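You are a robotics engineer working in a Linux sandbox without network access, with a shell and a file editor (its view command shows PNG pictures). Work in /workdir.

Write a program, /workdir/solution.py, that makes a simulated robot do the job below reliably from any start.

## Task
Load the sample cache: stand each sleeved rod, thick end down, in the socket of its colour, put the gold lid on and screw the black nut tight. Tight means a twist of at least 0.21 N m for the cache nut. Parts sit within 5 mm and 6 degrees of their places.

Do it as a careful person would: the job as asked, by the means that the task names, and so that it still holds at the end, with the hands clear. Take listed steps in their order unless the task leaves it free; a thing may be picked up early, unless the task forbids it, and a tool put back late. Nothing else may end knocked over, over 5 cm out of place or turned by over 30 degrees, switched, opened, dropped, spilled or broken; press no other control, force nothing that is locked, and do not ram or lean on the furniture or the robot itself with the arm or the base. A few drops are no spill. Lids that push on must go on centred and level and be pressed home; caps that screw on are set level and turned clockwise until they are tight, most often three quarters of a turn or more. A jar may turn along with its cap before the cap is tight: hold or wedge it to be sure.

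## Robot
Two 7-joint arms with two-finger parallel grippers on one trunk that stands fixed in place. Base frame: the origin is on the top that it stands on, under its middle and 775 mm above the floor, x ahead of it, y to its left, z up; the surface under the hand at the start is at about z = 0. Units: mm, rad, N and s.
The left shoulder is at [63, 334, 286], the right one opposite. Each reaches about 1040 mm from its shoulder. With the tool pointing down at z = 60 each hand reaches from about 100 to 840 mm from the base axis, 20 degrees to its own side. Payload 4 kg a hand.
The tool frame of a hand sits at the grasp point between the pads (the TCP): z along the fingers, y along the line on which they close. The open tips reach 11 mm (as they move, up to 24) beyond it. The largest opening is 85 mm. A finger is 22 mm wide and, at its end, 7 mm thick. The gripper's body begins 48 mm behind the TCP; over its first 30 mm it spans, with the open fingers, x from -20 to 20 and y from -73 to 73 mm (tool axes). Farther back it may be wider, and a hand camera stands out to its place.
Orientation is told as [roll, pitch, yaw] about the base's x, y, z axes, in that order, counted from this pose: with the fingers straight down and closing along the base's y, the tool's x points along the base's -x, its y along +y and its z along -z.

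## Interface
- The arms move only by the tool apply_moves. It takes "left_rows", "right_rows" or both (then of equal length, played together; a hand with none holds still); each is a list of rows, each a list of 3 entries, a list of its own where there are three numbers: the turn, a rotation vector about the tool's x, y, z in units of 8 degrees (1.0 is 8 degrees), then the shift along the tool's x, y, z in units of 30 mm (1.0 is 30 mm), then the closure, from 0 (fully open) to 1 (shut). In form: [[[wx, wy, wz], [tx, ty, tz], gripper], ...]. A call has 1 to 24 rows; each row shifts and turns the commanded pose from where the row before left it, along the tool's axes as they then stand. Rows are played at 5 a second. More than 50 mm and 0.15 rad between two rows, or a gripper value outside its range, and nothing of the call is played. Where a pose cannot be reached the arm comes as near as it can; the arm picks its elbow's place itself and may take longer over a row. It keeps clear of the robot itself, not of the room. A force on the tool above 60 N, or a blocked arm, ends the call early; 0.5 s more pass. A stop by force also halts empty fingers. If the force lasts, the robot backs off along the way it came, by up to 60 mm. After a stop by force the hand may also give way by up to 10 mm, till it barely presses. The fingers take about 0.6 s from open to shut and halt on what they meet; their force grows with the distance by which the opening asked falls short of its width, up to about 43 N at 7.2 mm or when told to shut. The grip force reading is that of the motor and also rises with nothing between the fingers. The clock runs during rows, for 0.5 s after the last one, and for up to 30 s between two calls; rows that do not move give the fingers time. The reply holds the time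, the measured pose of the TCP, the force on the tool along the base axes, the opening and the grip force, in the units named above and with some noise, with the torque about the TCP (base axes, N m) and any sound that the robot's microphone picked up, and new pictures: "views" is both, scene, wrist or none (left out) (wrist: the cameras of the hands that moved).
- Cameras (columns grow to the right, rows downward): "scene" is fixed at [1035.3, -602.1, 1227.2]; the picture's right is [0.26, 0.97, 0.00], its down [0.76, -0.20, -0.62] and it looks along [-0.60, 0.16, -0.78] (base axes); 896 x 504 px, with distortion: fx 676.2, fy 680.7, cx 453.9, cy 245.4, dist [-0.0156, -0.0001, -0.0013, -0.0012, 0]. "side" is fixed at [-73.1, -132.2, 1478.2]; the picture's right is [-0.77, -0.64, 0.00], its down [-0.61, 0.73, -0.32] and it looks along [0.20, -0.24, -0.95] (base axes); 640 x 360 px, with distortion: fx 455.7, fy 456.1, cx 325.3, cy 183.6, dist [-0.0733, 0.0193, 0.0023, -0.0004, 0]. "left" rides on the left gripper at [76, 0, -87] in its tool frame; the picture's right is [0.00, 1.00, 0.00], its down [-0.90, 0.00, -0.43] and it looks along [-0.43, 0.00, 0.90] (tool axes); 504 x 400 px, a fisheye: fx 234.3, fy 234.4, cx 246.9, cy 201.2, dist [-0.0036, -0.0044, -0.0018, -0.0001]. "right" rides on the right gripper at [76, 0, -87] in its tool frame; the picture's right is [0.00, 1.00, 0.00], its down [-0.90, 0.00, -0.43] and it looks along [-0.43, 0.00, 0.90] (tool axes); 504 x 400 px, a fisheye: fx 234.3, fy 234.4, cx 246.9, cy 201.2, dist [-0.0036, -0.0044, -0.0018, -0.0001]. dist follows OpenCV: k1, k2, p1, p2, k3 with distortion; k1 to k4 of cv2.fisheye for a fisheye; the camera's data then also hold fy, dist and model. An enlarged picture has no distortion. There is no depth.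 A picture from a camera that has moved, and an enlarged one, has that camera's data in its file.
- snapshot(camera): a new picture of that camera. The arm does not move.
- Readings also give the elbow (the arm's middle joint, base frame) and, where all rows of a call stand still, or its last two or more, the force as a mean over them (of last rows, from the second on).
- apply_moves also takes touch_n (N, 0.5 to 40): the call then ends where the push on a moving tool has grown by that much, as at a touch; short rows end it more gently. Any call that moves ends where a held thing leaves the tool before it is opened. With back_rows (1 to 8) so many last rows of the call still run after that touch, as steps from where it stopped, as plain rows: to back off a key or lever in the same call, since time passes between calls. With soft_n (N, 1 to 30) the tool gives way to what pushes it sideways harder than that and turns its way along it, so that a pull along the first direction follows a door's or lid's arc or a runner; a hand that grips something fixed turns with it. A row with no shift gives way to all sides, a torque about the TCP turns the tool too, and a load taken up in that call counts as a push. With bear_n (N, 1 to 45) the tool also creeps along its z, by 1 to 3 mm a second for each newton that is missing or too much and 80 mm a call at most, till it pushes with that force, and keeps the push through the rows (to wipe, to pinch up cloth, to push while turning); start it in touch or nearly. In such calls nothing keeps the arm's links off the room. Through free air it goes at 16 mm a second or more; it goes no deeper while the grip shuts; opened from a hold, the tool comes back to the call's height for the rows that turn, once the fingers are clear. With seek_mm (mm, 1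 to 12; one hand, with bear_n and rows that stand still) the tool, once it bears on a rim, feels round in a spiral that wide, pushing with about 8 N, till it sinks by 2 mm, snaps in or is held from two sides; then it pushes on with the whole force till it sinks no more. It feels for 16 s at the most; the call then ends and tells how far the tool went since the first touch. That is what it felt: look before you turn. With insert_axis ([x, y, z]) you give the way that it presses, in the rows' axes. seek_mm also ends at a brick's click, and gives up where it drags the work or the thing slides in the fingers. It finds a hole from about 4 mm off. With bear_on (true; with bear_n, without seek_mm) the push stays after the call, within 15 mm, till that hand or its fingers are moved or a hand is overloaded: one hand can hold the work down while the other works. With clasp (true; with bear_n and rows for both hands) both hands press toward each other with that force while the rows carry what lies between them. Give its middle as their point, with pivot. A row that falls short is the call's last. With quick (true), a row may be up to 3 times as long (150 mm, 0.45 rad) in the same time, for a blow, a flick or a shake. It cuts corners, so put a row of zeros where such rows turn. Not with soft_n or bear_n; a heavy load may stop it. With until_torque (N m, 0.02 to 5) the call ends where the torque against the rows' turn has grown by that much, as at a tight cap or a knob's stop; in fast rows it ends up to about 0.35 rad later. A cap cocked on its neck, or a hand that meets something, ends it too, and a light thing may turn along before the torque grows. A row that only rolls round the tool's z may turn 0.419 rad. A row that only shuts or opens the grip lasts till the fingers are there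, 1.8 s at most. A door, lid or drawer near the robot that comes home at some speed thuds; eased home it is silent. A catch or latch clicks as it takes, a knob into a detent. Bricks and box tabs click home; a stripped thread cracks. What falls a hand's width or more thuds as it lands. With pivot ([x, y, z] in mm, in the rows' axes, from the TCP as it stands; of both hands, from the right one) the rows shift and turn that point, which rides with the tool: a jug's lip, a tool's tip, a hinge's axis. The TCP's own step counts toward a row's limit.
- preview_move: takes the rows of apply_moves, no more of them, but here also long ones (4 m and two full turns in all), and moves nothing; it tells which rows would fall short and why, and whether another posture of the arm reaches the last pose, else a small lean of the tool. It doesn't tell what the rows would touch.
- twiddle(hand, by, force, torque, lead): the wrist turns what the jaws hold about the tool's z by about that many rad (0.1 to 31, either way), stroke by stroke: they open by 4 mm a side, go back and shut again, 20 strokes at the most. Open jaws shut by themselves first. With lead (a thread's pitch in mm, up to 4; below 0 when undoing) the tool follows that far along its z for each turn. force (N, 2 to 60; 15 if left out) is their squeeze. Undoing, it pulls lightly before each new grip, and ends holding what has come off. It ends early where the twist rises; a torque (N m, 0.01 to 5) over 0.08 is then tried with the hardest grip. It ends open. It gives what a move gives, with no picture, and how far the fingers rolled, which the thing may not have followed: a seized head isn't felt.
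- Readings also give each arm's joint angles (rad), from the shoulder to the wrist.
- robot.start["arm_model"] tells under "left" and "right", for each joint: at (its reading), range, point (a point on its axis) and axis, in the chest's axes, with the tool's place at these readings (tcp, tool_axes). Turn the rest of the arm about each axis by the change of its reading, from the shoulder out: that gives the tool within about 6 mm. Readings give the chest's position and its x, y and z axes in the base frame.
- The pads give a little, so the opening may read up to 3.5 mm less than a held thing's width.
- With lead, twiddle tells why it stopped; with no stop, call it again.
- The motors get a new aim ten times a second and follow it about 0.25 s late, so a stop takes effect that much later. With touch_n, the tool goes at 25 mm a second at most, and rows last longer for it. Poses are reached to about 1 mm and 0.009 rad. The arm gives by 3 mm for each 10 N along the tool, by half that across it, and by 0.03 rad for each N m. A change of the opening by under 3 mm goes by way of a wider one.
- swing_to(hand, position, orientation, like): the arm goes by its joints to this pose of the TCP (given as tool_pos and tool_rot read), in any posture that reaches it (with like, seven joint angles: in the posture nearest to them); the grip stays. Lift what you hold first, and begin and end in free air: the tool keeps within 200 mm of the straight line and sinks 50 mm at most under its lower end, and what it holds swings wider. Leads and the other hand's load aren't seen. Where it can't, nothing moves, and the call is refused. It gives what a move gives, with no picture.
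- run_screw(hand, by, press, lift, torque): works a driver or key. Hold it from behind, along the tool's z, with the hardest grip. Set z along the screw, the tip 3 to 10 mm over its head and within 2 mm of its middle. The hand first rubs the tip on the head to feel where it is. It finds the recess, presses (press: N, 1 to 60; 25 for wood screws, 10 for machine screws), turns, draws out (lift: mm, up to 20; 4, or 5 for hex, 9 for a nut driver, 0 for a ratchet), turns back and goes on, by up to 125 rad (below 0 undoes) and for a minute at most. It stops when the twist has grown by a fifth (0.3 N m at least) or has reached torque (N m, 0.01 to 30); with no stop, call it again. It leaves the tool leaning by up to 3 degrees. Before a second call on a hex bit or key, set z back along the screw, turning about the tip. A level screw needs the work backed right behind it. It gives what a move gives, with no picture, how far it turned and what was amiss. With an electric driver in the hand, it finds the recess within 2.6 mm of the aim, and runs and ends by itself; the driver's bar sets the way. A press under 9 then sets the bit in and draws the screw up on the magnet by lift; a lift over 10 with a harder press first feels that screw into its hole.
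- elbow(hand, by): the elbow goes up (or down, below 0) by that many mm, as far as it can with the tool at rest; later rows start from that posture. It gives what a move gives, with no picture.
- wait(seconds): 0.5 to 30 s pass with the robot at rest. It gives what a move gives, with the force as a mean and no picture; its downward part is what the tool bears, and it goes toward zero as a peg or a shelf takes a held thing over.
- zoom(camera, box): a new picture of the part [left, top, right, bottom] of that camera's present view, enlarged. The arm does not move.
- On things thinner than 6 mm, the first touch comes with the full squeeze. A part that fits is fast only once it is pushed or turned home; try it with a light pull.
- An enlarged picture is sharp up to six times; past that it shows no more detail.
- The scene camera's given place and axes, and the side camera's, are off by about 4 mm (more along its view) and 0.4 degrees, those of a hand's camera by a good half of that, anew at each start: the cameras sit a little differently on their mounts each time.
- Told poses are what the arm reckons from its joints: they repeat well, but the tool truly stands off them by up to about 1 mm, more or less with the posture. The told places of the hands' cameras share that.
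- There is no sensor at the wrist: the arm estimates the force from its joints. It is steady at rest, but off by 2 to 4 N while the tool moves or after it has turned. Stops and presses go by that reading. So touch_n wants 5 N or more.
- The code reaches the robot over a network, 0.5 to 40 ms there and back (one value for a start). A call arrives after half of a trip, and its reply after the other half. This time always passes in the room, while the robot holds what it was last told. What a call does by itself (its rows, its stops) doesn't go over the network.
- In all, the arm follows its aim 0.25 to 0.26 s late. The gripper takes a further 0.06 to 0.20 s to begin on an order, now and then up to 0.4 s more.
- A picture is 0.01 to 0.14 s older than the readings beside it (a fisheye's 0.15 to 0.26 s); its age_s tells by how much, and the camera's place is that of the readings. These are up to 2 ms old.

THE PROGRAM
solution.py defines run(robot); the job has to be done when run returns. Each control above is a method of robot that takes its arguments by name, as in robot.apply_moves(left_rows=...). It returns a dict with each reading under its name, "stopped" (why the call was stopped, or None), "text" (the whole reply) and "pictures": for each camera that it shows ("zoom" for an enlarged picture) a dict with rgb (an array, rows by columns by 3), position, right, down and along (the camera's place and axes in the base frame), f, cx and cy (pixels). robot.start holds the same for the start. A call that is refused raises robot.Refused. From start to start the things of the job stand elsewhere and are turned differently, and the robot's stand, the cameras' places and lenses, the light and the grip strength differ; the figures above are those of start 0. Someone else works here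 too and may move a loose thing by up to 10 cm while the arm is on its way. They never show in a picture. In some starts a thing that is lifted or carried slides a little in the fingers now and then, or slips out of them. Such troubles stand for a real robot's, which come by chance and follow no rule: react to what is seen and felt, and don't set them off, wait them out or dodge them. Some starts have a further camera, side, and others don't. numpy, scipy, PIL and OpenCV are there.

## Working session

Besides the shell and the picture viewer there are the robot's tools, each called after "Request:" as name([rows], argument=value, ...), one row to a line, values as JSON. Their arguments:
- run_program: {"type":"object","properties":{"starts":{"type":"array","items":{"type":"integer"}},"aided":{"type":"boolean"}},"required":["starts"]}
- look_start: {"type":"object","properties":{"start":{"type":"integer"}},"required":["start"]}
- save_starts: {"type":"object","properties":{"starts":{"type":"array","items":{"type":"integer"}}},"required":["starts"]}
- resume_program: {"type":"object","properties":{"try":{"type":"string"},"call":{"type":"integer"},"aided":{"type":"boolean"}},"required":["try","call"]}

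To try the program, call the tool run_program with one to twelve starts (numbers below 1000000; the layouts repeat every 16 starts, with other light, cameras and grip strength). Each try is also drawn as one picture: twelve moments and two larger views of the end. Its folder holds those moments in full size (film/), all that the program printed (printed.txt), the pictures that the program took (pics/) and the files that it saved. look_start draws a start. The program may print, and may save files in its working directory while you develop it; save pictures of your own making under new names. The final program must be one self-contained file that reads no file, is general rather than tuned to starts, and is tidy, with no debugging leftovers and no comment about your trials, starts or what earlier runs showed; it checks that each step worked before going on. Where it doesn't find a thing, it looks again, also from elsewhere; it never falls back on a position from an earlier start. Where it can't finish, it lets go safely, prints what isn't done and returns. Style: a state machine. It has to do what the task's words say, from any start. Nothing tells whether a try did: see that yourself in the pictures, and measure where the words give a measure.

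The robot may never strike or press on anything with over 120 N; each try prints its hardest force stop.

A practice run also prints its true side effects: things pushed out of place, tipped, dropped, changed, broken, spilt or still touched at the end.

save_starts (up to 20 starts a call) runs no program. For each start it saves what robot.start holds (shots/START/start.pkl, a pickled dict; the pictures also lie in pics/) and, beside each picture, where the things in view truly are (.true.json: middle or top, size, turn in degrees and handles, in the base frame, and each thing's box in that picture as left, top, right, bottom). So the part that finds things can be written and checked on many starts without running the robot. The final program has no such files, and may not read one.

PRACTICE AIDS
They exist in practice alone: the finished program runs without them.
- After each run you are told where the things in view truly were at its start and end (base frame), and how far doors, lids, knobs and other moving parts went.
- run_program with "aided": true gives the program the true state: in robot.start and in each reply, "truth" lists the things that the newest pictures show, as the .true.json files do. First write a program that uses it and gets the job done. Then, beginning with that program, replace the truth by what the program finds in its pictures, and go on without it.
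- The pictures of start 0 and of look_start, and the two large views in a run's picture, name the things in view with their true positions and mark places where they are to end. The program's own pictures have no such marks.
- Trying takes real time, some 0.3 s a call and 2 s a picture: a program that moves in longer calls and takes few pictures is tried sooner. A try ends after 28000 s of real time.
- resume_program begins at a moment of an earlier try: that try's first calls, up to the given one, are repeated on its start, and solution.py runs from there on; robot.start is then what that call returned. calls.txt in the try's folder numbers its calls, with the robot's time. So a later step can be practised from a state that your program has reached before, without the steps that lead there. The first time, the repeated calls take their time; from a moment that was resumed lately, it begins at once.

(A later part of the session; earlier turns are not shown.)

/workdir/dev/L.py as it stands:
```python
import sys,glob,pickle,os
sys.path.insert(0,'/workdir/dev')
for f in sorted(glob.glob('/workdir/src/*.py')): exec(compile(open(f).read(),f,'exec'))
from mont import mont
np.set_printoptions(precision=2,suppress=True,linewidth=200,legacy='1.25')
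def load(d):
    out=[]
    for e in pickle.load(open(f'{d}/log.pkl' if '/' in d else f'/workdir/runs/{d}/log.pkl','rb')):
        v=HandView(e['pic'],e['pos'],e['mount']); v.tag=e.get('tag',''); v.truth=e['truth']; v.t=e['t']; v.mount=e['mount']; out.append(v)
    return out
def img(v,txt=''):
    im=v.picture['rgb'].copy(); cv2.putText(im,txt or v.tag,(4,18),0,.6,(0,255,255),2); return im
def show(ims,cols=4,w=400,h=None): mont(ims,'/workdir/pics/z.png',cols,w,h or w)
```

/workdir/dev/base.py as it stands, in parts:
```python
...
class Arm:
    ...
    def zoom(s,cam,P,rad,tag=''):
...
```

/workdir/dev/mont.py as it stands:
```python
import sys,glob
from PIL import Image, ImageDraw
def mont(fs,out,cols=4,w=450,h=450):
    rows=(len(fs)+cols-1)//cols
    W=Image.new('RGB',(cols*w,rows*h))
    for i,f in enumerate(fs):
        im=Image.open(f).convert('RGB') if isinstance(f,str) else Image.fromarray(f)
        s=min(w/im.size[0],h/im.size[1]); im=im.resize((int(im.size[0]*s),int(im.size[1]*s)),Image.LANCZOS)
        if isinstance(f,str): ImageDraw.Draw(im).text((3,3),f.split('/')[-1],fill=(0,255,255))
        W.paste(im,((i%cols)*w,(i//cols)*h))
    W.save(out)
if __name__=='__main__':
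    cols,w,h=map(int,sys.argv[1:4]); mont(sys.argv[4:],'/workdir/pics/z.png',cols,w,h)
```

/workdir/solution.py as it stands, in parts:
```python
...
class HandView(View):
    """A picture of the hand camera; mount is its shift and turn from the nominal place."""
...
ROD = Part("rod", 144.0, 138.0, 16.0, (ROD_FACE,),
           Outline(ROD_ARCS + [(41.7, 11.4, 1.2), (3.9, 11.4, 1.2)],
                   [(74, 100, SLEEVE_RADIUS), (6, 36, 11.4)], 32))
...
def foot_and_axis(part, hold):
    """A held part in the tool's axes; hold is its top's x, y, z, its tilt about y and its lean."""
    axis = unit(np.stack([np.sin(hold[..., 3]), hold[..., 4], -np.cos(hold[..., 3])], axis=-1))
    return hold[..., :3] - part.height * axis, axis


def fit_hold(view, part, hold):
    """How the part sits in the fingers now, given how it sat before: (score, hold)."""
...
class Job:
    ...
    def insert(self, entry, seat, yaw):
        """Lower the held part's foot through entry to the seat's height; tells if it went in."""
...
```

Request:
run_program(starts=[92,93,94,95,1200,2401,3602,4803,60004,70005,800006,900007])

```text
start 92: the program ran to its end; ended at 498 s after 219 calls; force stops 0; side effects: none; picture: runs/025_start92/film.png
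truly, at the start (base frame, mm): sleeved rod middle [495.0, -329.0, 80.0], turned 146.0 degrees; sleeved rod middle [481.0, -387.0, 80.0], turned -164.0 degrees; sleeved rod middle [510.0, -271.0, 80.0], turned 96.0 degrees; sleeved rod middle [437.0, -315.0, 80.0], turned -54.0 degrees; sleeved rod middle [467.0, -446.0, 80.0], turned -114.0 degrees; sleeved rod middle [408.0, -431.0, 80.0], turned 46.0 degrees; cache lid middle [1.0, -797.0, 14.0], turned -8.0 degrees; cache nut middle [148.0, -792.0, 9.0], turned -44.0 degrees; weighing cup middle [480.0, -560.0, 40.0], turned -90.0 degrees; rod rack middle [459.0, -351.0, 21.0], turned -104.0 degrees; soil cup middle [620.0, -550.0, 48.0], turned -90.0 degrees; soil tamper middle [240.0, -220.0, 68.0], turned -90.0 degrees; soil scoop middle [610.0, -350.0, 21.0], turned -90.0 degrees; bench scale middle [510.0, -730.0, 9.0], turned -90.0 degrees; jar lid middle [750.0, -470.0, 89.0], turned -86.0 degrees
truly, at the end (base frame, mm): sleeved rod middle [85.0, -686.0, 90.0], turned 59.0 degrees; sleeved rod middle [119.0, -665.0, 90.0], turned 174.0 degrees; sleeved rod middle [120.0, -625.0, 90.0], turned -66.0 degrees; sleeved rod middle [85.0, -605.0, 90.0], turned -146.0 degrees; sleeved rod middle [50.0, -625.0, 90.0], turned -128.0 degrees; sleeved rod middle [50.0, -664.0, 90.0], turned -87.0 degrees; cache lid middle [86.0, -645.0, 169.0], turned 26.0 degrees; cache nut middle [85.0, -645.0, 190.0], turned -91.0 degrees; sample cache middle [85.0, -645.0, 98.0], turned -90.0 degrees
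truly, parts that move: bench scale tare button slides from 0 (shut) to 2 (open) mm: -0 at the start, -0 to -0 on the way, -0 at the end
The cache is loaded and shut.

start 93: the program ran to its end; ended at 520 s after 226 calls; force stops 0; side effects: none; picture: runs/025_start93/film.png
truly, at the start (base frame, mm): sleeved rod middle [448.0, -291.0, 80.0], turned -178.0 degrees; sleeved rod middle [471.0, -346.0, 80.0], turned -128.0 degrees; sleeved rod middle [426.0, -235.0, 80.0], turned 132.0 degrees; sleeved rod middle [392.0, -313.0, 80.0], turned -18.0 degrees; sleeved rod middle [493.0, -402.0, 80.0], turned -78.0 degrees; sleeved rod middle [437.0, -425.0, 80.0], turned 82.0 degrees; cache lid middle [19.0, -800.0, 14.0], turned -109.0 degrees; cache nut middle [159.0, -801.0, 9.0], turned 157.0 degrees; weighing cup middle [480.0, -560.0, 40.0], turned -90.0 degrees; soil cup middle [620.0, -550.0, 48.0], turned -90.0 degrees; bench scale middle [510.0, -730.0, 9.0], turned -90.0 degrees; rod rack middle [432.0, -330.0, 21.0], turned -68.0 degrees; bench scale tare button middle [424.0, -785.0, 19.0], slid to -0.0 (shut 0.0, open 2.0); soil tamper middle [240.0, -220.0, 68.0], turned -90.0 degrees; soil scoop middle [610.0, -350.0, 21.0], turned -90.0 degrees; jar lid middle [758.0, -565.0, 89.0], turned -78.0 degrees
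truly, at the end (base frame, mm): sleeved rod middle [86.0, -685.0, 90.0], turned 82.0 degrees; sleeved rod middle [120.0, -665.0, 90.0], turned -155.0 degrees; sleeved rod middle [120.0, -625.0, 90.0], turned -33.0 degrees; sleeved rod middle [85.0, -605.0, 90.0], turned -111.0 degrees; sleeved rod middle [50.0, -625.0, 90.0], turned -95.0 degrees; sleeved rod middle [51.0, -665.0, 90.0], turned -47.0 degrees; cache lid middle [85.0, -646.0, 169.0], turned -81.0 degrees; cache nut middle [85.0, -645.0, 190.0], turned 112.0 degrees; sample cache middle [85.0, -645.0, 98.0], turned -90.0 degrees
truly, parts that move: bench scale tare button slides from 0 (shut) to 2 (open) mm: -0 at the start, -0 to -0 on the way, -0 at the end
The cache is loaded and shut.

start 94: the program ran to its end; ended at 493 s after 215 calls; force stops 0; side effects: none; picture: runs/025_start94/film.png
truly, at the start (base frame, mm): sleeved rod middle [500.0, -337.0, 80.0], turned 151.0 degrees; sleeved rod middle [491.0, -396.0, 80.0], turned -159.0 degrees; sleeved rod middle [510.0, -278.0, 80.0], turned 101.0 degrees; sleeved rod middle [441.0, -327.0, 80.0], turned -49.0 degrees; sleeved rod middle [482.0, -455.0, 80.0], turned -109.0 degrees; sleeved rod middle [422.0, -446.0, 80.0], turned 51.0 degrees; cache lid middle [10.0, -835.0, 14.0], turned -49.0 degrees; cache nut middle [158.0, -773.0, 9.0], turned 39.0 degrees; weighing cup middle [480.0, -560.0, 40.0], turned -90.0 degrees; soil cup middle [620.0, -550.0, 48.0], turned -90.0 degrees; rod rack middle [466.0, -362.0, 21.0], turned -99.0 degrees; bench scale middle [510.0, -730.0, 9.0], turned -90.0 degrees; bench scale tare button middle [424.0, -785.0, 19.0], slid to -0.0 (shut 0.0, open 2.0); jar lid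 middle [758.0, -565.0, 89.0], turned -78.0 degrees; jar lid middle [750.0, -470.0, 89.0], turned -86.0 degrees; soil scoop middle [610.0, -350.0, 21.0], turned -90.0 degrees
truly, at the end (base frame, mm): sleeved rod middle [85.0, -685.0, 90.0], turned 61.0 degrees; sleeved rod middle [120.0, -665.0, 90.0], turned 178.0 degrees; sleeved rod middle [119.0, -625.0, 90.0], turned -54.0 degrees; sleeved rod middle [85.0, -605.0, 90.0], turned -140.0 degrees; sleeved rod middle [50.0, -625.0, 90.0], turned -122.0 degrees; sleeved rod middle [50.0, -665.0, 90.0], turned -84.0 degrees; cache lid middle [85.0, -644.0, 169.0], turned -18.0 degrees; cache nut middle [85.0, -645.0, 190.0], turned -11.0 degrees; sample cache middle [85.0, -645.0, 98.0], turned -90.0 degrees
truly, parts that move: bench scale tare button slides from 0 (shut) to 2 (open) mm: -0 at the start, -0 to -0 on the way, -0 at the end
The cache is loaded and shut.

start 95: the program ran to its end; ended at 519 s after 222 calls; force stops 0; side effects: none; picture: runs/025_start95/film.png
truly, at the start (base frame, mm): sleeved rod middle [438.0, -222.0, 80.0], turned 178.0 degrees; sleeved rod middle [457.0, -279.0, 80.0], turned -132.0 degrees; sleeved rod middle [419.0, -165.0, 80.0], turned 128.0 degrees; sleeved rod middle [381.0, -241.0, 80.0], turned -22.0 degrees; sleeved rod middle [476.0, -336.0, 80.0], turned -82.0 degrees; sleeved rod middle [419.0, -355.0, 80.0], turned 78.0 degrees; cache lid middle [3.0, -835.0, 14.0], turned 159.0 degrees; cache nut middle [144.0, -783.0, 9.0], turned 55.0 degrees; weighing cup middle [480.0, -560.0, 40.0], turned -90.0 degrees; bench scale middle [510.0, -730.0, 9.0], turned -90.0 degrees; bench scale tare button middle [424.0, -785.0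, 19.0], slid to -0.0 (shut 0.0, open 2.0); soil cup middle [620.0, -550.0, 48.0], turned -90.0 degrees; jar lid middle [758.0, -565.0, 89.0], turned -78.0 degrees; jar lid middle [750.0, -470.0, 89.0], turned -86.0 degrees; rod rack middle [419.0, -260.0, 21.0], turned -72.0 degrees; sample jar middle [758.0, -565.0, 47.0], turned -78.0 degrees
truly, at the end (base frame, mm): sleeved rod middle [85.0, -685.0, 90.0], turned 73.0 degrees; sleeved rod middle [119.0, -665.0, 90.0], turned -169.0 degrees; sleeved rod middle [119.0, -625.0, 90.0], turned -46.0 degrees; sleeved rod middle [85.0, -605.0, 90.0], turned -127.0 degrees; sleeved rod middle [51.0, -625.0, 90.0], turned -111.0 degrees; sleeved rod middle [50.0, -665.0, 90.0], turned -68.0 degrees; cache lid middle [85.0, -646.0, 169.0], turned -173.0 degrees; cache nut middle [85.0, -645.0, 190.0], turned -2.0 degrees; sample cache middle [85.0, -645.0, 98.0], turned -90.0 degrees
truly, parts that move: bench scale tare button slides from 0 (shut) to 2 (open) mm: -0 at the start, -0 to -0 on the way, -0 at the end
The cache is loaded and shut.

start 1200: the program ran to its end; ended at 491 s after 208 calls; force stops 0; side effects: none; picture: runs/025_start1200/film.png
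truly, at the start (base frame, mm): sleeved rod middle [460.0, -321.0, 80.0], turned 166.0 degrees; sleeved rod middle [466.0, -380.0, 80.0], turned -144.0 degrees; sleeved rod middle [454.0, -261.0, 80.0], turned 116.0 degrees; sleeved rod middle [400.0, -327.0, 80.0], turned -34.0 degrees; sleeved rod middle [472.0, -440.0, 80.0], turned -94.0 degrees; sleeved rod middle [413.0, -446.0, 80.0], turned 66.0 degrees; cache lid middle [20.0, -835.0, 14.0], turned -84.0 degrees; cache nut middle [121.0, -804.0, 9.0], turned 122.0 degrees; weighing cup middle [480.0, -560.0, 40.0], turned -90.0 degrees; bench scale middle [510.0, -730.0, 9.0], turned -90.0 degrees; bench scale tare button middle [424.0, -785.0, 19.0], slid to -0.0 (shut 0.0, open 2.0); soil cup middle [620.0, -550.0, 48.0], turned -90.0 degrees; soil tamper middle [240.0, -220.0, 68.0], turned -90.0 degrees; rod rack middle [433.0, -354.0, 21.0], turned -84.0 degrees; jar lid middle [758.0, -565.0, 89.0], turned -78.0 degrees; jar lid middle [750.0, -470.0, 89.0], turned -86.0 degrees
truly, at the end (base frame, mm): sleeved rod middle [85.0, -685.0, 90.0], turned 75.0 degrees; sleeved rod middle [120.0, -665.0, 90.0], turned -167.0 degrees; sleeved rod middle [120.0, -625.0, 90.0], turned -44.0 degrees; sleeved rod middle [85.0, -605.0, 90.0], turned -125.0 degrees; sleeved rod middle [51.0, -625.0, 90.0], turned -109.0 degrees; sleeved rod middle [51.0, -664.0, 90.0], turned -66.0 degrees; cache lid middle [85.0, -646.0, 169.0], turned -62.0 degrees; cache nut middle [85.0, -645.0, 190.0], turned 87.0 degrees; sample cache middle [85.0, -645.0, 98.0], turned -90.0 degrees
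truly, parts that move: bench scale tare button slides from 0 (shut) to 2 (open) mm: -0 at the start, -0 to -0 on the way, -0 at the end
The cache is loaded and shut.

start 2401: the program ran to its end; ended at 521 s after 224 calls; force stops 0; side effects: none; picture: runs/025_start2401/film.png
truly, at the start (base frame, mm): sleeved rod middle [496.0, -257.0, 80.0], turned 143.0 degrees; sleeved rod middle [478.0, -315.0, 80.0], turned -167.0 degrees; sleeved rod middle [513.0, -200.0, 80.0], turned 93.0 degrees; sleeved rod middle [438.0, -240.0, 80.0], turned -57.0 degrees; sleeved rod middle [461.0, -372.0, 80.0], turned -117.0 degrees; sleeved rod middle [404.0, -355.0, 80.0], turned 43.0 degrees; cache lid middle [34.0, -836.0, 14.0], turned 104.0 degrees; cache nut middle [148.0, -756.0, 9.0], turned -169.0 degrees; weighing cup middle [480.0, -560.0, 40.0], turned -90.0 degrees; soil cup middle [620.0, -550.0, 48.0], turned -90.0 degrees; rod rack middle [458.0, -277.0, 21.0], turned -107.0 degrees; soil tamper middle [240.0, -220.0, 68.0], turned -90.0 degrees; soil scoop middle [610.0, -350.0, 21.0], turned -90.0 degrees; bench scale middle [510.0, -730.0, 9.0], turned -90.0 degrees
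truly, at the end (base frame, mm): sleeved rod middle [85.0, -685.0, 90.0], turned 44.0 degrees; sleeved rod middle [120.0, -665.0, 90.0], turned 160.0 degrees; sleeved rod middle [120.0, -625.0, 90.0], turned -73.0 degrees; sleeved rod middle [85.0, -605.0, 90.0], turned -160.0 degrees; sleeved rod middle [50.0, -625.0, 90.0], turned -145.0 degrees; sleeved rod middle [50.0, -665.0, 90.0], turned -103.0 degrees; cache lid middle [84.0, -645.0, 168.0], turned 116.0 degrees; cache nut middle [85.0, -645.0, 190.0], turned 129.0 degrees; sample cache middle [85.0, -645.0, 98.0], turned -90.0 degrees
truly, parts that move: bench scale tare button slides from 0 (shut) to 2 (open) mm: -0 at the start, -0 to -0 on the way, -0 at the end
The cache is loaded and shut.

start 3602: the program ran to its end; ended at 496 s after 216 calls; force stops 0; side effects: none; picture: runs/025_start3602/film.png
truly, at the start (base frame, mm): sleeved rod middle [501.0, -301.0, 80.0], turned 156.0 degrees; sleeved rod middle [497.0, -361.0, 80.0], turned -154.0 degrees; sleeved rod middle [505.0, -241.0, 80.0], turned 106.0 degrees; sleeved rod middle [441.0, -297.0, 80.0], turned -44.0 degrees; sleeved rod middle [493.0, -420.0, 80.0], turned -104.0 degrees; sleeved rod middle [433.0, -417.0, 80.0], turned 56.0 degrees; cache lid middle [36.0, -797.0, 14.0], turned -99.0 degrees; cache nut middle [144.0, -781.0, 9.0], turned -123.0 degrees; weighing cup middle [480.0, -560.0, 40.0], turned -90.0 degrees; soil cup middle [620.0, -550.0, 48.0], turned -90.0 degrees; rod rack middle [469.0, -329.0, 21.0], turned -94.0 degrees; bench scale middle [510.0, -730.0, 9.0], turned -90.0 degrees; soil scoop middle [610.0, -350.0, 21.0], turned -90.0 degrees; bench scale tare button middle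 [424.0, -785.0, 19.0], slid to -0.0 (shut 0.0, open 2.0); jar lid middle [750.0, -470.0, 89.0], turned -86.0 degrees; jar lid middle [758.0, -565.0, 89.0], turned -78.0 degrees
truly, at the end (base frame, mm): sleeved rod middle [84.0, -685.0, 90.0], turned 63.0 degrees; sleeved rod middle [119.0, -665.0, 90.0], turned 179.0 degrees; sleeved rod middle [119.0, -625.0, 90.0], turned -55.0 degrees; sleeved rod middle [85.0, -605.0, 90.0], turned -139.0 degrees; sleeved rod middle [50.0, -625.0, 90.0], turned -122.0 degrees; sleeved rod middle [50.0, -665.0, 90.0], turned -84.0 degrees; cache lid middle [85.0, -645.0, 169.0], turned -76.0 degrees; cache nut middle [85.0, -645.0, 190.0], turned -168.0 degrees; sample cache middle [85.0, -645.0, 98.0], turned -90.0 degrees
truly, parts that move: bench scale tare button slides from 0 (shut) to 2 (open) mm: -0 at the start, -0 to -0 on the way, -0 at the end
The cache is loaded and shut.

start 4803: the program ran to its end; ended at 492 s after 209 calls; force stops 0; side effects: none; picture: runs/025_start4803/film.png
truly, at the start (base frame, mm): sleeved rod middle [423.0, -219.0, 80.0], turned -178.0 degrees; sleeved rod middle [445.0, -275.0, 80.0], turned -128.0 degrees; sleeved rod middle [400.0, -163.0, 80.0], turned 132.0 degrees; sleeved rod middle [367.0, -242.0, 80.0], turned -18.0 degrees; sleeved rod middle [468.0, -330.0, 80.0], turned -78.0 degrees; sleeved rod middle [412.0, -353.0, 80.0], turned 82.0 degrees; cache lid middle [-14.0, -835.0, 14.0], turned -145.0 degrees; cache nut middle [117.0, -809.0, 9.0], turned 169.0 degrees; weighing cup middle [480.0, -560.0, 40.0], turned -90.0 degrees; soil cup middle [620.0, -550.0, 48.0], turned -90.0 degrees; bench scale middle [510.0, -730.0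, 9.0], turned -90.0 degrees; bench scale tare button middle [424.0, -785.0, 19.0], slid to -0.0 (shut 0.0, open 2.0); jar lid middle [758.0, -565.0, 89.0], turned -78.0 degrees; jar lid middle [750.0, -470.0, 89.0], turned -86.0 degrees; soil scoop middle [610.0, -350.0, 21.0], turned -90.0 degrees; sample jar middle [758.0, -565.0, 47.0], turned -78.0 degrees
truly, at the end (base frame, mm): sleeved rod middle [85.0, -685.0, 90.0], turned 78.0 degrees; sleeved rod middle [120.0, -665.0, 90.0], turned -166.0 degrees; sleeved rod middle [119.0, -625.0, 90.0], turned -47.0 degrees; sleeved rod middle [85.0, -605.0, 90.0], turned -121.0 degrees; sleeved rod middle [51.0, -625.0, 90.0], turned -110.0 degrees; sleeved rod middle [51.0, -665.0, 90.0], turned -64.0 degrees; cache lid middle [85.0, -646.0, 169.0], turned -109.0 degrees; cache nut middle [85.0, -645.0, 190.0], turned 137.0 degrees; sample cache middle [85.0, -645.0, 98.0], turned -90.0 degrees
truly, parts that move: bench scale tare button slides from 0 (shut) to 2 (open) mm: -0 at the start, -0 to -0 on the way, -0 at the end
The cache is loaded and shut.

start 60004: the program ran to its end; ended at 499 s after 217 calls; force stops 0; side effects: none; picture: runs/025_start60004/film.png
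truly, at the start (base frame, mm): sleeved rod middle [420.0, -236.0, 80.0], turned 177.0 degrees; sleeved rod middle [437.0, -293.0, 80.0], turned -133.0 degrees; sleeved rod middle [403.0, -178.0, 80.0], turned 127.0 degrees; sleeved rod middle [363.0, -253.0, 80.0], turned -23.0 degrees; sleeved rod middle [455.0, -351.0, 80.0], turned -83.0 degrees; sleeved rod middle [397.0, -368.0, 80.0], turned 77.0 degrees; cache lid middle [39.0, -815.0, 14.0], turned 3.0 degrees; cache nut middle [153.0, -840.0, 9.0], turned -144.0 degrees; weighing cup middle [480.0, -560.0, 40.0], turned -90.0 degrees; bench scale middle [510.0, -730.0, 9.0], turned -90.0 degrees; bench scale tare button middle [424.0, -785.0, 19.0], slid to -0.0 (shut 0.0, open 2.0); soil cup middle [620.0, -550.0, 48.0], turned -90.0 degrees; jar lid middle [758.0, -565.0, 89.0], turned -78.0 degrees; jar lid middle [750.0, -470.0, 89.0], turned -86.0 degrees; sample jar middle [758.0, -565.0, 47.0], turned -78.0 degrees; gravel cup middle [760.0, -680.0, 45.0], turned -90.0 degrees
truly, at the end (base frame, mm): sleeved rod middle [85.0, -685.0, 90.0], turned 72.0 degrees; sleeved rod middle [120.0, -665.0, 90.0], turned -169.0 degrees; sleeved rod middle [120.0, -625.0, 90.0], turned -47.0 degrees; sleeved rod middle [85.0, -605.0, 90.0], turned -128.0 degrees; sleeved rod middle [51.0, -625.0, 90.0], turned -111.0 degrees; sleeved rod middle [50.0, -665.0, 90.0], turned -67.0 degrees; cache lid middle [86.0, -645.0, 169.0], turned 26.0 degrees; cache nut middle [85.0, -645.0, 190.0], turned 171.0 degrees; sample cache middle [85.0, -645.0, 98.0], turned -90.0 degrees
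truly, parts that move: bench scale tare button slides from 0 (shut) to 2 (open) mm: -0 at the start, -0 to -0 on the way, -0 at the end
The cache is loaded and shut.

start 70005: the program ran to its end; ended at 507 s after 218 calls; force stops 0; side effects: none; picture: runs/025_start70005/film.png
truly, at the start (base frame, mm): sleeved rod middle [478.0, -210.0, 80.0], turned 156.0 degrees; sleeved rod middle [474.0, -270.0, 80.0], turned -154.0 degrees; sleeved rod middle [482.0, -151.0, 80.0], turned 106.0 degrees; sleeved rod middle [418.0, -206.0, 80.0], turned -44.0 degrees; sleeved rod middle [470.0, -330.0, 80.0], turned -104.0 degrees; sleeved rod middle [410.0, -326.0, 80.0], turned 56.0 degrees; cache lid middle [33.0, -724.0, 14.0], turned -89.0 degrees; cache nut middle [148.0, -682.0, 9.0], turned -89.0 degrees; weighing cup middle [480.0, -460.0, 40.0], turned -90.0 degrees; soil tamper middle [240.0, -120.0, 68.0], turned -90.0 degrees; bench scale middle [510.0, -630.0, 9.0], turned -90.0 degrees; bench scale tare button middle [424.0, -685.0, 19.0], slid to -0.0 (shut 0.0, open 2.0); soil cup middle [620.0, -450.0, 48.0], turned -90.0 degrees; rod rack middle [446.0, -238.0, 21.0], turned -94.0 degrees; jar lid middle [758.0, -465.0, 89.0], turned -78.0 degrees; gravel cup middle [760.0, -580.0, 45.0], turned -90.0 degrees
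truly, at the end (base frame, mm): sleeved rod middle [84.0, -585.0, 90.0], turned 51.0 degrees; sleeved rod middle [120.0, -566.0, 90.0], turned 168.0 degrees; sleeved rod middle [119.0, -525.0, 90.0], turned -67.0 degrees; sleeved rod middle [85.0, -505.0, 90.0], turned -153.0 degrees; sleeved rod middle [50.0, -525.0, 90.0], turned -134.0 degrees; sleeved rod middle [51.0, -565.0, 90.0], turned -95.0 degrees; cache lid middle [86.0, -545.0, 169.0], turned -61.0 degrees; cache nut middle [85.0, -545.0, 190.0], turned -139.0 degrees; sample cache middle [85.0, -545.0, 98.0], turned -90.0 degrees; tote lid middle [901.0, 291.0, 123.0], turned -84.0 degrees
truly, parts that move: bench scale tare button slides from 0 (shut) to 2 (open) mm: -0 at the start, -0 to -0 on the way, -0 at the end
The cache is loaded and shut.

start 800006: the program ran to its end; ended at 490 s after 211 calls; force stops 0; side effects: none; picture: runs/025_start800006/film.png
truly, at the start (base frame, mm): sleeved rod middle [465.0, -319.0, 80.0], turned -177.0 degrees; sleeved rod middle [488.0, -374.0, 80.0], turned -127.0 degrees; sleeved rod middle [441.0, -264.0, 80.0], turned 133.0 degrees; sleeved rod middle [409.0, -342.0, 80.0], turned -17.0 degrees; sleeved rod middle [511.0, -429.0, 80.0], turned -77.0 degrees; sleeved rod middle [456.0, -453.0, 80.0], turned 83.0 degrees; cache lid middle [-11.0, -822.0, 14.0], turned 154.0 degrees; cache nut middle [102.0, -805.0, 9.0], turned 170.0 degrees; weighing cup middle [480.0, -560.0, 40.0], turned -90.0 degrees; rod rack middle [449.0, -358.0, 21.0], turned -67.0 degrees; soil cup middle [620.0, -550.0, 48.0], turned -90.0 degrees; soil tamper middle [240.0, -220.0, 68.0], turned -90.0 degrees; bench scale tare button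 middle [424.0, -785.0, 19.0], slid to -0.0 (shut 0.0, open 2.0); bench scale middle [510.0, -730.0, 9.0], turned -90.0 degrees; sample cache middle [85.0, -645.0, 98.0], turned -90.0 degrees
truly, at the end (base frame, mm): sleeved rod middle [85.0, -685.0, 90.0], turned 92.0 degrees; sleeved rod middle [119.0, -665.0, 90.0], turned -151.0 degrees; sleeved rod middle [120.0, -625.0, 90.0], turned -27.0 degrees; sleeved rod middle [85.0, -605.0, 90.0], turned -105.0 degrees; sleeved rod middle [51.0, -625.0, 90.0], turned -95.0 degrees; sleeved rod middle [50.0, -665.0, 90.0], turned -50.0 degrees; cache lid middle [85.0, -646.0, 169.0], turned -174.0 degrees; cache nut middle [85.0, -645.0, 190.0], turned 140.0 degrees; sample cache middle [85.0, -645.0, 98.0], turned -90.0 degrees
truly, parts that move: bench scale tare button slides from 0 (shut) to 2 (open) mm: -0 at the start, -0 to -0 on the way, -0 at the end
The cache is loaded and shut.

start 900007: the program ran to its end; ended at 496 s after 217 calls; force stops 0; side effects: none; picture: runs/025_start900007/film.png
truly, at the start (base frame, mm): sleeved rod middle [462.0, -260.0, 80.0], turned 172.0 degrees; sleeved rod middle [475.0, -319.0, 80.0], turned -138.0 degrees; sleeved rod middle [450.0, -201.0, 80.0], turned 122.0 degrees; sleeved rod middle [404.0, -272.0, 80.0], turned -28.0 degrees; sleeved rod middle [487.0, -378.0, 80.0], turned -88.0 degrees; sleeved rod middle [428.0, -390.0, 80.0], turned 72.0 degrees; cache lid middle [25.0, -807.0, 14.0], turned 47.0 degrees; cache nut middle [151.0, -791.0, 9.0], turned 112.0 degrees; weighing cup middle [480.0, -560.0, 40.0], turned -90.0 degrees; soil cup middle [620.0, -550.0, 48.0], turned -90.0 degrees; bench scale middle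 [510.0, -730.0, 9.0], turned -90.0 degrees; bench scale tare button middle [424.0, -785.0, 19.0], slid to -0.0 (shut 0.0, open 2.0); jar lid middle [758.0, -565.0, 89.0], turned -78.0 degrees; jar lid middle [750.0, -470.0, 89.0], turned -86.0 degrees; sample jar middle [758.0, -565.0, 47.0], turned -78.0 degrees; rod rack middle [439.0, -296.0, 21.0], turned -78.0 degrees
truly, at the end (base frame, mm): sleeved rod middle [84.0, -685.0, 90.0], turned 72.0 degrees; sleeved rod middle [120.0, -665.0, 90.0], turned -170.0 degrees; sleeved rod middle [119.0, -625.0, 90.0], turned -47.0 degrees; sleeved rod middle [85.0, -605.0, 90.0], turned -128.0 degrees; sleeved rod middle [50.0, -625.0, 90.0], turned -112.0 degrees; sleeved rod middle [50.0, -665.0, 90.0], turned -69.0 degrees; cache lid middle [85.0, -645.0, 169.0], turned 72.0 degrees; cache nut middle [85.0, -645.0, 190.0], turned 65.0 degrees; sample cache middle [85.0, -645.0, 98.0], turned -90.0 degrees
truly, parts that move: bench scale tare button slides from 0 (shut) to 2 (open) mm: -0 at the start, -0 to -0 on the way, -0 at the end
The cache is loaded and shut.
```

View /workdir/runs/025_start2401/film.png

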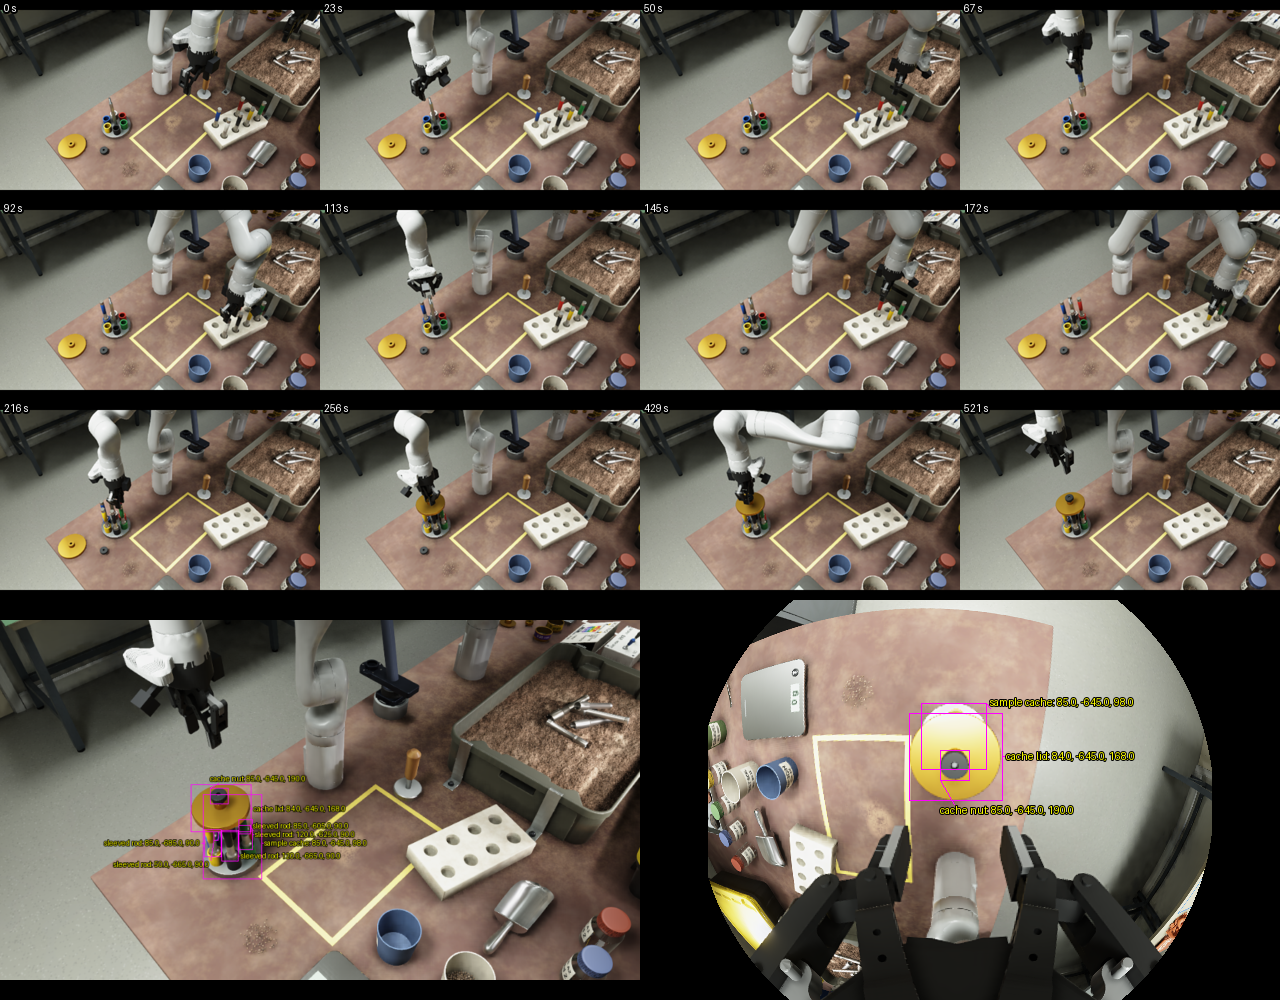

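```bash
cd /workdir && ls runs/025_start93; tail -14 runs/025_start93/calls.txt | cut -c1-260; grep -il "thud\|crack\|left the" runs/025_*/calls.txt; for d in runs/025_*; do echo $d $(wc -l < $d/printed.txt) swings $(grep -c swing_to $d/calls.txt) tw $(grep -c twiddle $d/calls.txt) torque $(grep -c "torque grew\|twist at the wrist" $d/calls.txt); done
```

```text
calls.txt
film
film.png
pics
printed.txt
solution.py
213 326.6 s apply_moves
214 327.8 s apply_moves
215 329.7 s apply_moves
216 392.9 s twiddle
217 454.9 s twiddle
218 508.0 s twiddle
219 509.4 s apply_moves
220 510.4 s apply_moves
221 511.1 s apply_moves
222 512.2 s apply_moves
223 513.3 s apply_moves
224 518.4 s apply_moves
225 518.4 s zoom
226 520.4 s apply_moves
runs/025_start1200 1 swings 5 tw 3 torque 0
runs/025_start2401 1 swings 6 tw 4 torque 0
runs/025_start3602 1 swings 6 tw 3 torque 0
runs/025_start4803 1 swings 6 tw 3 torque 0
runs/025_start60004 1 swings 6 tw 3 torque 0
runs/025_start70005 1 swings 6 tw 3 torque 0
runs/025_start800006 1 swings 5 tw 3 torque 0
runs/025_start900007 1 swings 6 tw 3 torque 0
runs/025_start92 1 swings 6 tw 3 torque 0
runs/025_start93 1 swings 6 tw 3 torque 0
runs/025_start94 1 swings 6 tw 3 torque 0
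runs/025_start95 1 swings 6 tw 3 torque 0
```

```bash
cd /workdir && for s in 94 93 95 2401; do echo $s; awk '$2>215{printf "%s", ($4=="apply_moves"?".":($4=="zoom"?"z":($4=="swing_to"?" S@"int($2):($4=="twiddle"?"T":"e"))))}' runs/025_start$s/calls.txt; echo; done; ls runs/025_start93/pics | grep png | tail -22 | tr '\n' ' '; cat > /tmp/m.py <<'EOF'
import sys,glob,cv2
sys.path.insert(0,'/workdir/dev')
from mont import mont
ims=[]
for s in (93,95):
    for f in sorted(glob.glob(f'/workdir/runs/025_start{s}/pics/*.png'))[-21:]:
        im=cv2.imread(f)[...,::-1].copy(); im=cv2.resize(im,(300,int(300*im.shape[0]/im.shape[1]))); cv2.putText(im,f'{s} '+f.split('/')[-1][:3],(4,24),0,.9,(0,255,255),2); ims.append(im)
mont(ims,'/workdir/pics/final_check.png',7,180,180)
EOF
python3 /tmp/m.py; md5sum solution.py runs/025_start93/solution.py
```

```text
94
. S@219z.z....z....zz.....z...z. S@257z.z....z.......zz.....z...z.z.z....TTT......z.
93
..z.z.....zz....z..z.z. S@255z.z....z....zz...z...z. S@291z.z....z....zz..z...z.z.z....TTT......z.
95
...z..z.z. S@232z.z....z....zz..z...z. S@269z.z....z....zz.....z.z.z...z.z.z.TTT.......z.
2401
.z.z. S@225z.z....z.....zz....z...z. S@264z.z....z.......zz..z...z.z.z..TTT....z.z.z.T......z.
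177_zoom.png 178_zoom.png 184_zoom.png 187_zoom.png 189_zoom.png 193_zoom.png 195_zoom.png 200_zoom.png 206_zoom.png 207_zoom.png 211_zoom.png 216_zoom.png 219_zoom.png 221_zoom.png 227_zoom.png 232_zoom.png 233_zoom.png 237_zoom.png 241_zoom.png 243_zoom.png 245_zoom.png 262_zoom.png f8ccacff0b63525766d958dbf3b5234b  solution.py
f8ccacff0b63525766d958dbf3b5234b  runs/025_start93/solution.py
```

View /workdir/pics/final_check.png

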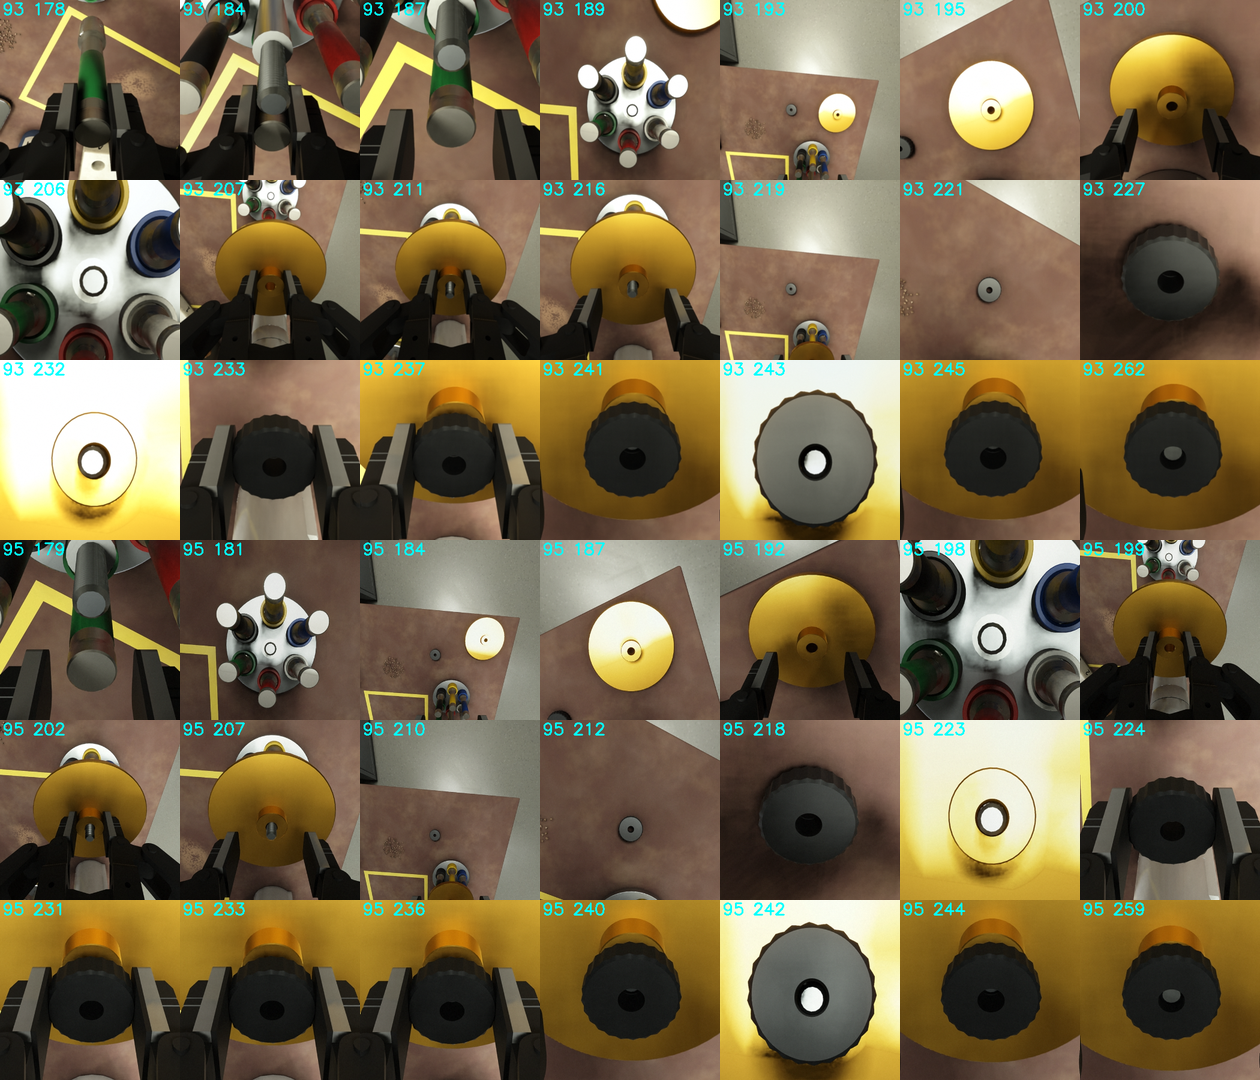

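```bash
cd /workdir && for s in 94 93; do awk '$2<257{printf "%s", ($4=="apply_moves"?($2-p>9?"["int($2-p)"]":"."):($4=="zoom"?"z":($4=="swing_to"?" S@"int($2):"e"))); p=$2}' runs/025_start$s/calls.txt; echo; done; for d in runs/025_*; do echo -n "$(basename $d) $(grep -c zoom $d/calls.txt); "; done; cat > /tmp/m.py <<'EOF'
import sys,glob,cv2
sys.path.insert(0,'/workdir/dev')
from mont import mont
ims=[]
for f in sorted(glob.glob('/workdir/runs/025_start93/pics/*zoom.png'))[:-18]:
    im=cv2.imread(f)[...,::-1].copy(); im=cv2.resize(im,(300,int(300*im.shape[0]/im.shape[1]))); cv2.putText(im,f.split('/')[-1][:3],(4,34),0,1.3,(0,255,255),3); ims.append(im)
mont(ims,'/workdir/pics/final_check2.png',10,130,130)
EOF
python3 /tmp/m.py
```

```text
.. S@13z.zz.zz..zz.zz. S@35z S@38z S@41z.z.z.z.z.z.z.z.z.z.z......zz.....z..z.z....zz....z..z.z....zz..z..z.z......zz..z..z.z....zz..z..z.z.......zz...z..z.z. S@219z.z....z....zz.....z...z.
.. S@13z.zz.zz..zz.zz. S@35z S@38z S@41z.z.z.z.z.z.z.z.z.z.z.....zz.....z.z[17]z..zz..z..z..z......zz.....z..z.z....zz.....z..z.z.....zz.....z..z.z.....zz..z..z.z.....zz....z..z.z. S@255z
025_start1200 68; 025_start2401 72; 025_start3602 69; 025_start4803 69; 025_start60004 69; 025_start70005 69; 025_start800006 68; 025_start900007 69; 025_start92 69; 025_start93 74; 025_start94 69; 025_start95 71; 
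```

View /workdir/pics/final_check2.png

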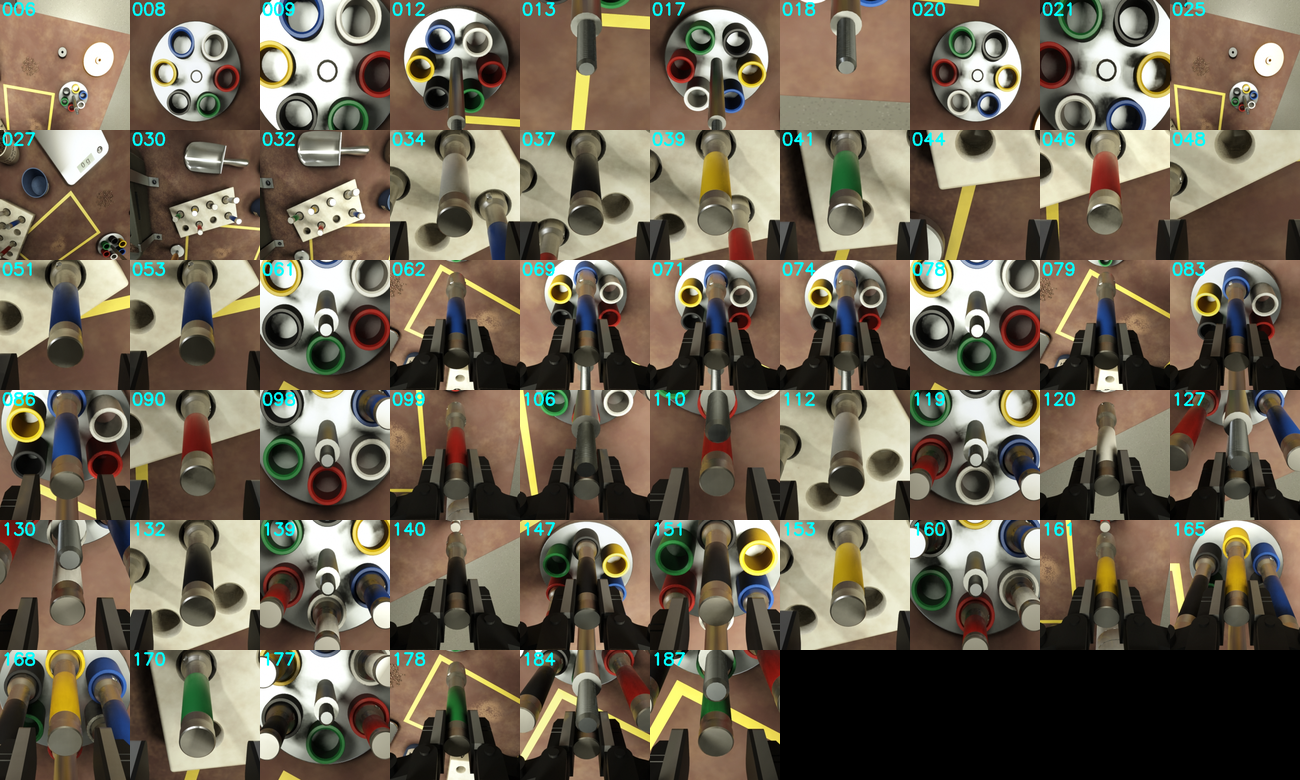

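```bash
cd /workdir/dev && cat > /tmp/h.py <<'EOF'
from L import *
import json
hold=np.array([0,0,-6.,0,0])
for n in ('062','069','071','074','079','083'):
    p=json.load(open(f'/workdir/runs/025_start93/pics/{n}_zoom.json')); p['rgb']=cv2.imread(f'/workdir/runs/025_start93/pics/{n}_zoom.png')[...,::-1].copy()
    v=HandView(p,np.zeros(3),np.zeros(6))
    s,h=fit_hold(v,ROD,hold+[3,0,0,0.1,0]); print(n,round(s,2),h,'foot',foot_and_axis(ROD,h)[0])
EOF
PYTHONPATH=. python3 /tmp/h.py; cd ..; md5sum solution.py
```

```text
f8ccacff0b63525766d958dbf3b5234b  solution.pyTraceback (most recent call last):
  File "/tmp/h.py", line 1, in <module>
    from L import *
  File "/workdir/dev/L.py", line 3, in <module>
    for f in sorted(glob.glob('/workdir/src/*.py')): exec(compile(open(f).read(),f,'exec'))
                                                     ~~~~^^^^^^^^^^^^^^^^^^^^^^^^^^^^^^^^^^
  File "/workdir/src/a_head.py", line 10, in <module>
    import cv2
ModuleNotFoundError: No module named 'cv2'
```

```bash
cd /workdir/dev && cp /tmp/h.py h93.py && python3 h93.py
```

```text
062 0.8 [-0.64  0.63 -5.5  -0.   -0.  ] foot [ -0.29   0.94 138.5 ]
069 0.71 [-0.72  0.61 -3.07 -0.02 -0.  ] foot [  1.86   0.67 140.91]
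071 0.71 [-0.79  0.58 -2.96 -0.02 -0.  ] foot [  1.88   0.81 141.02]
074 0.78 [-1.34  0.56 -3.69 -0.06 -0.  ] foot [  7.06   1.   140.06]
079 0.76 [-1.5   0.6  -3.51 -0.06 -0.  ] foot [  6.95   0.96 140.24]
083 0.6 [-1.29  0.59 -3.8  -0.06 -0.  ] foot [  7.09   0.77 139.96]
```

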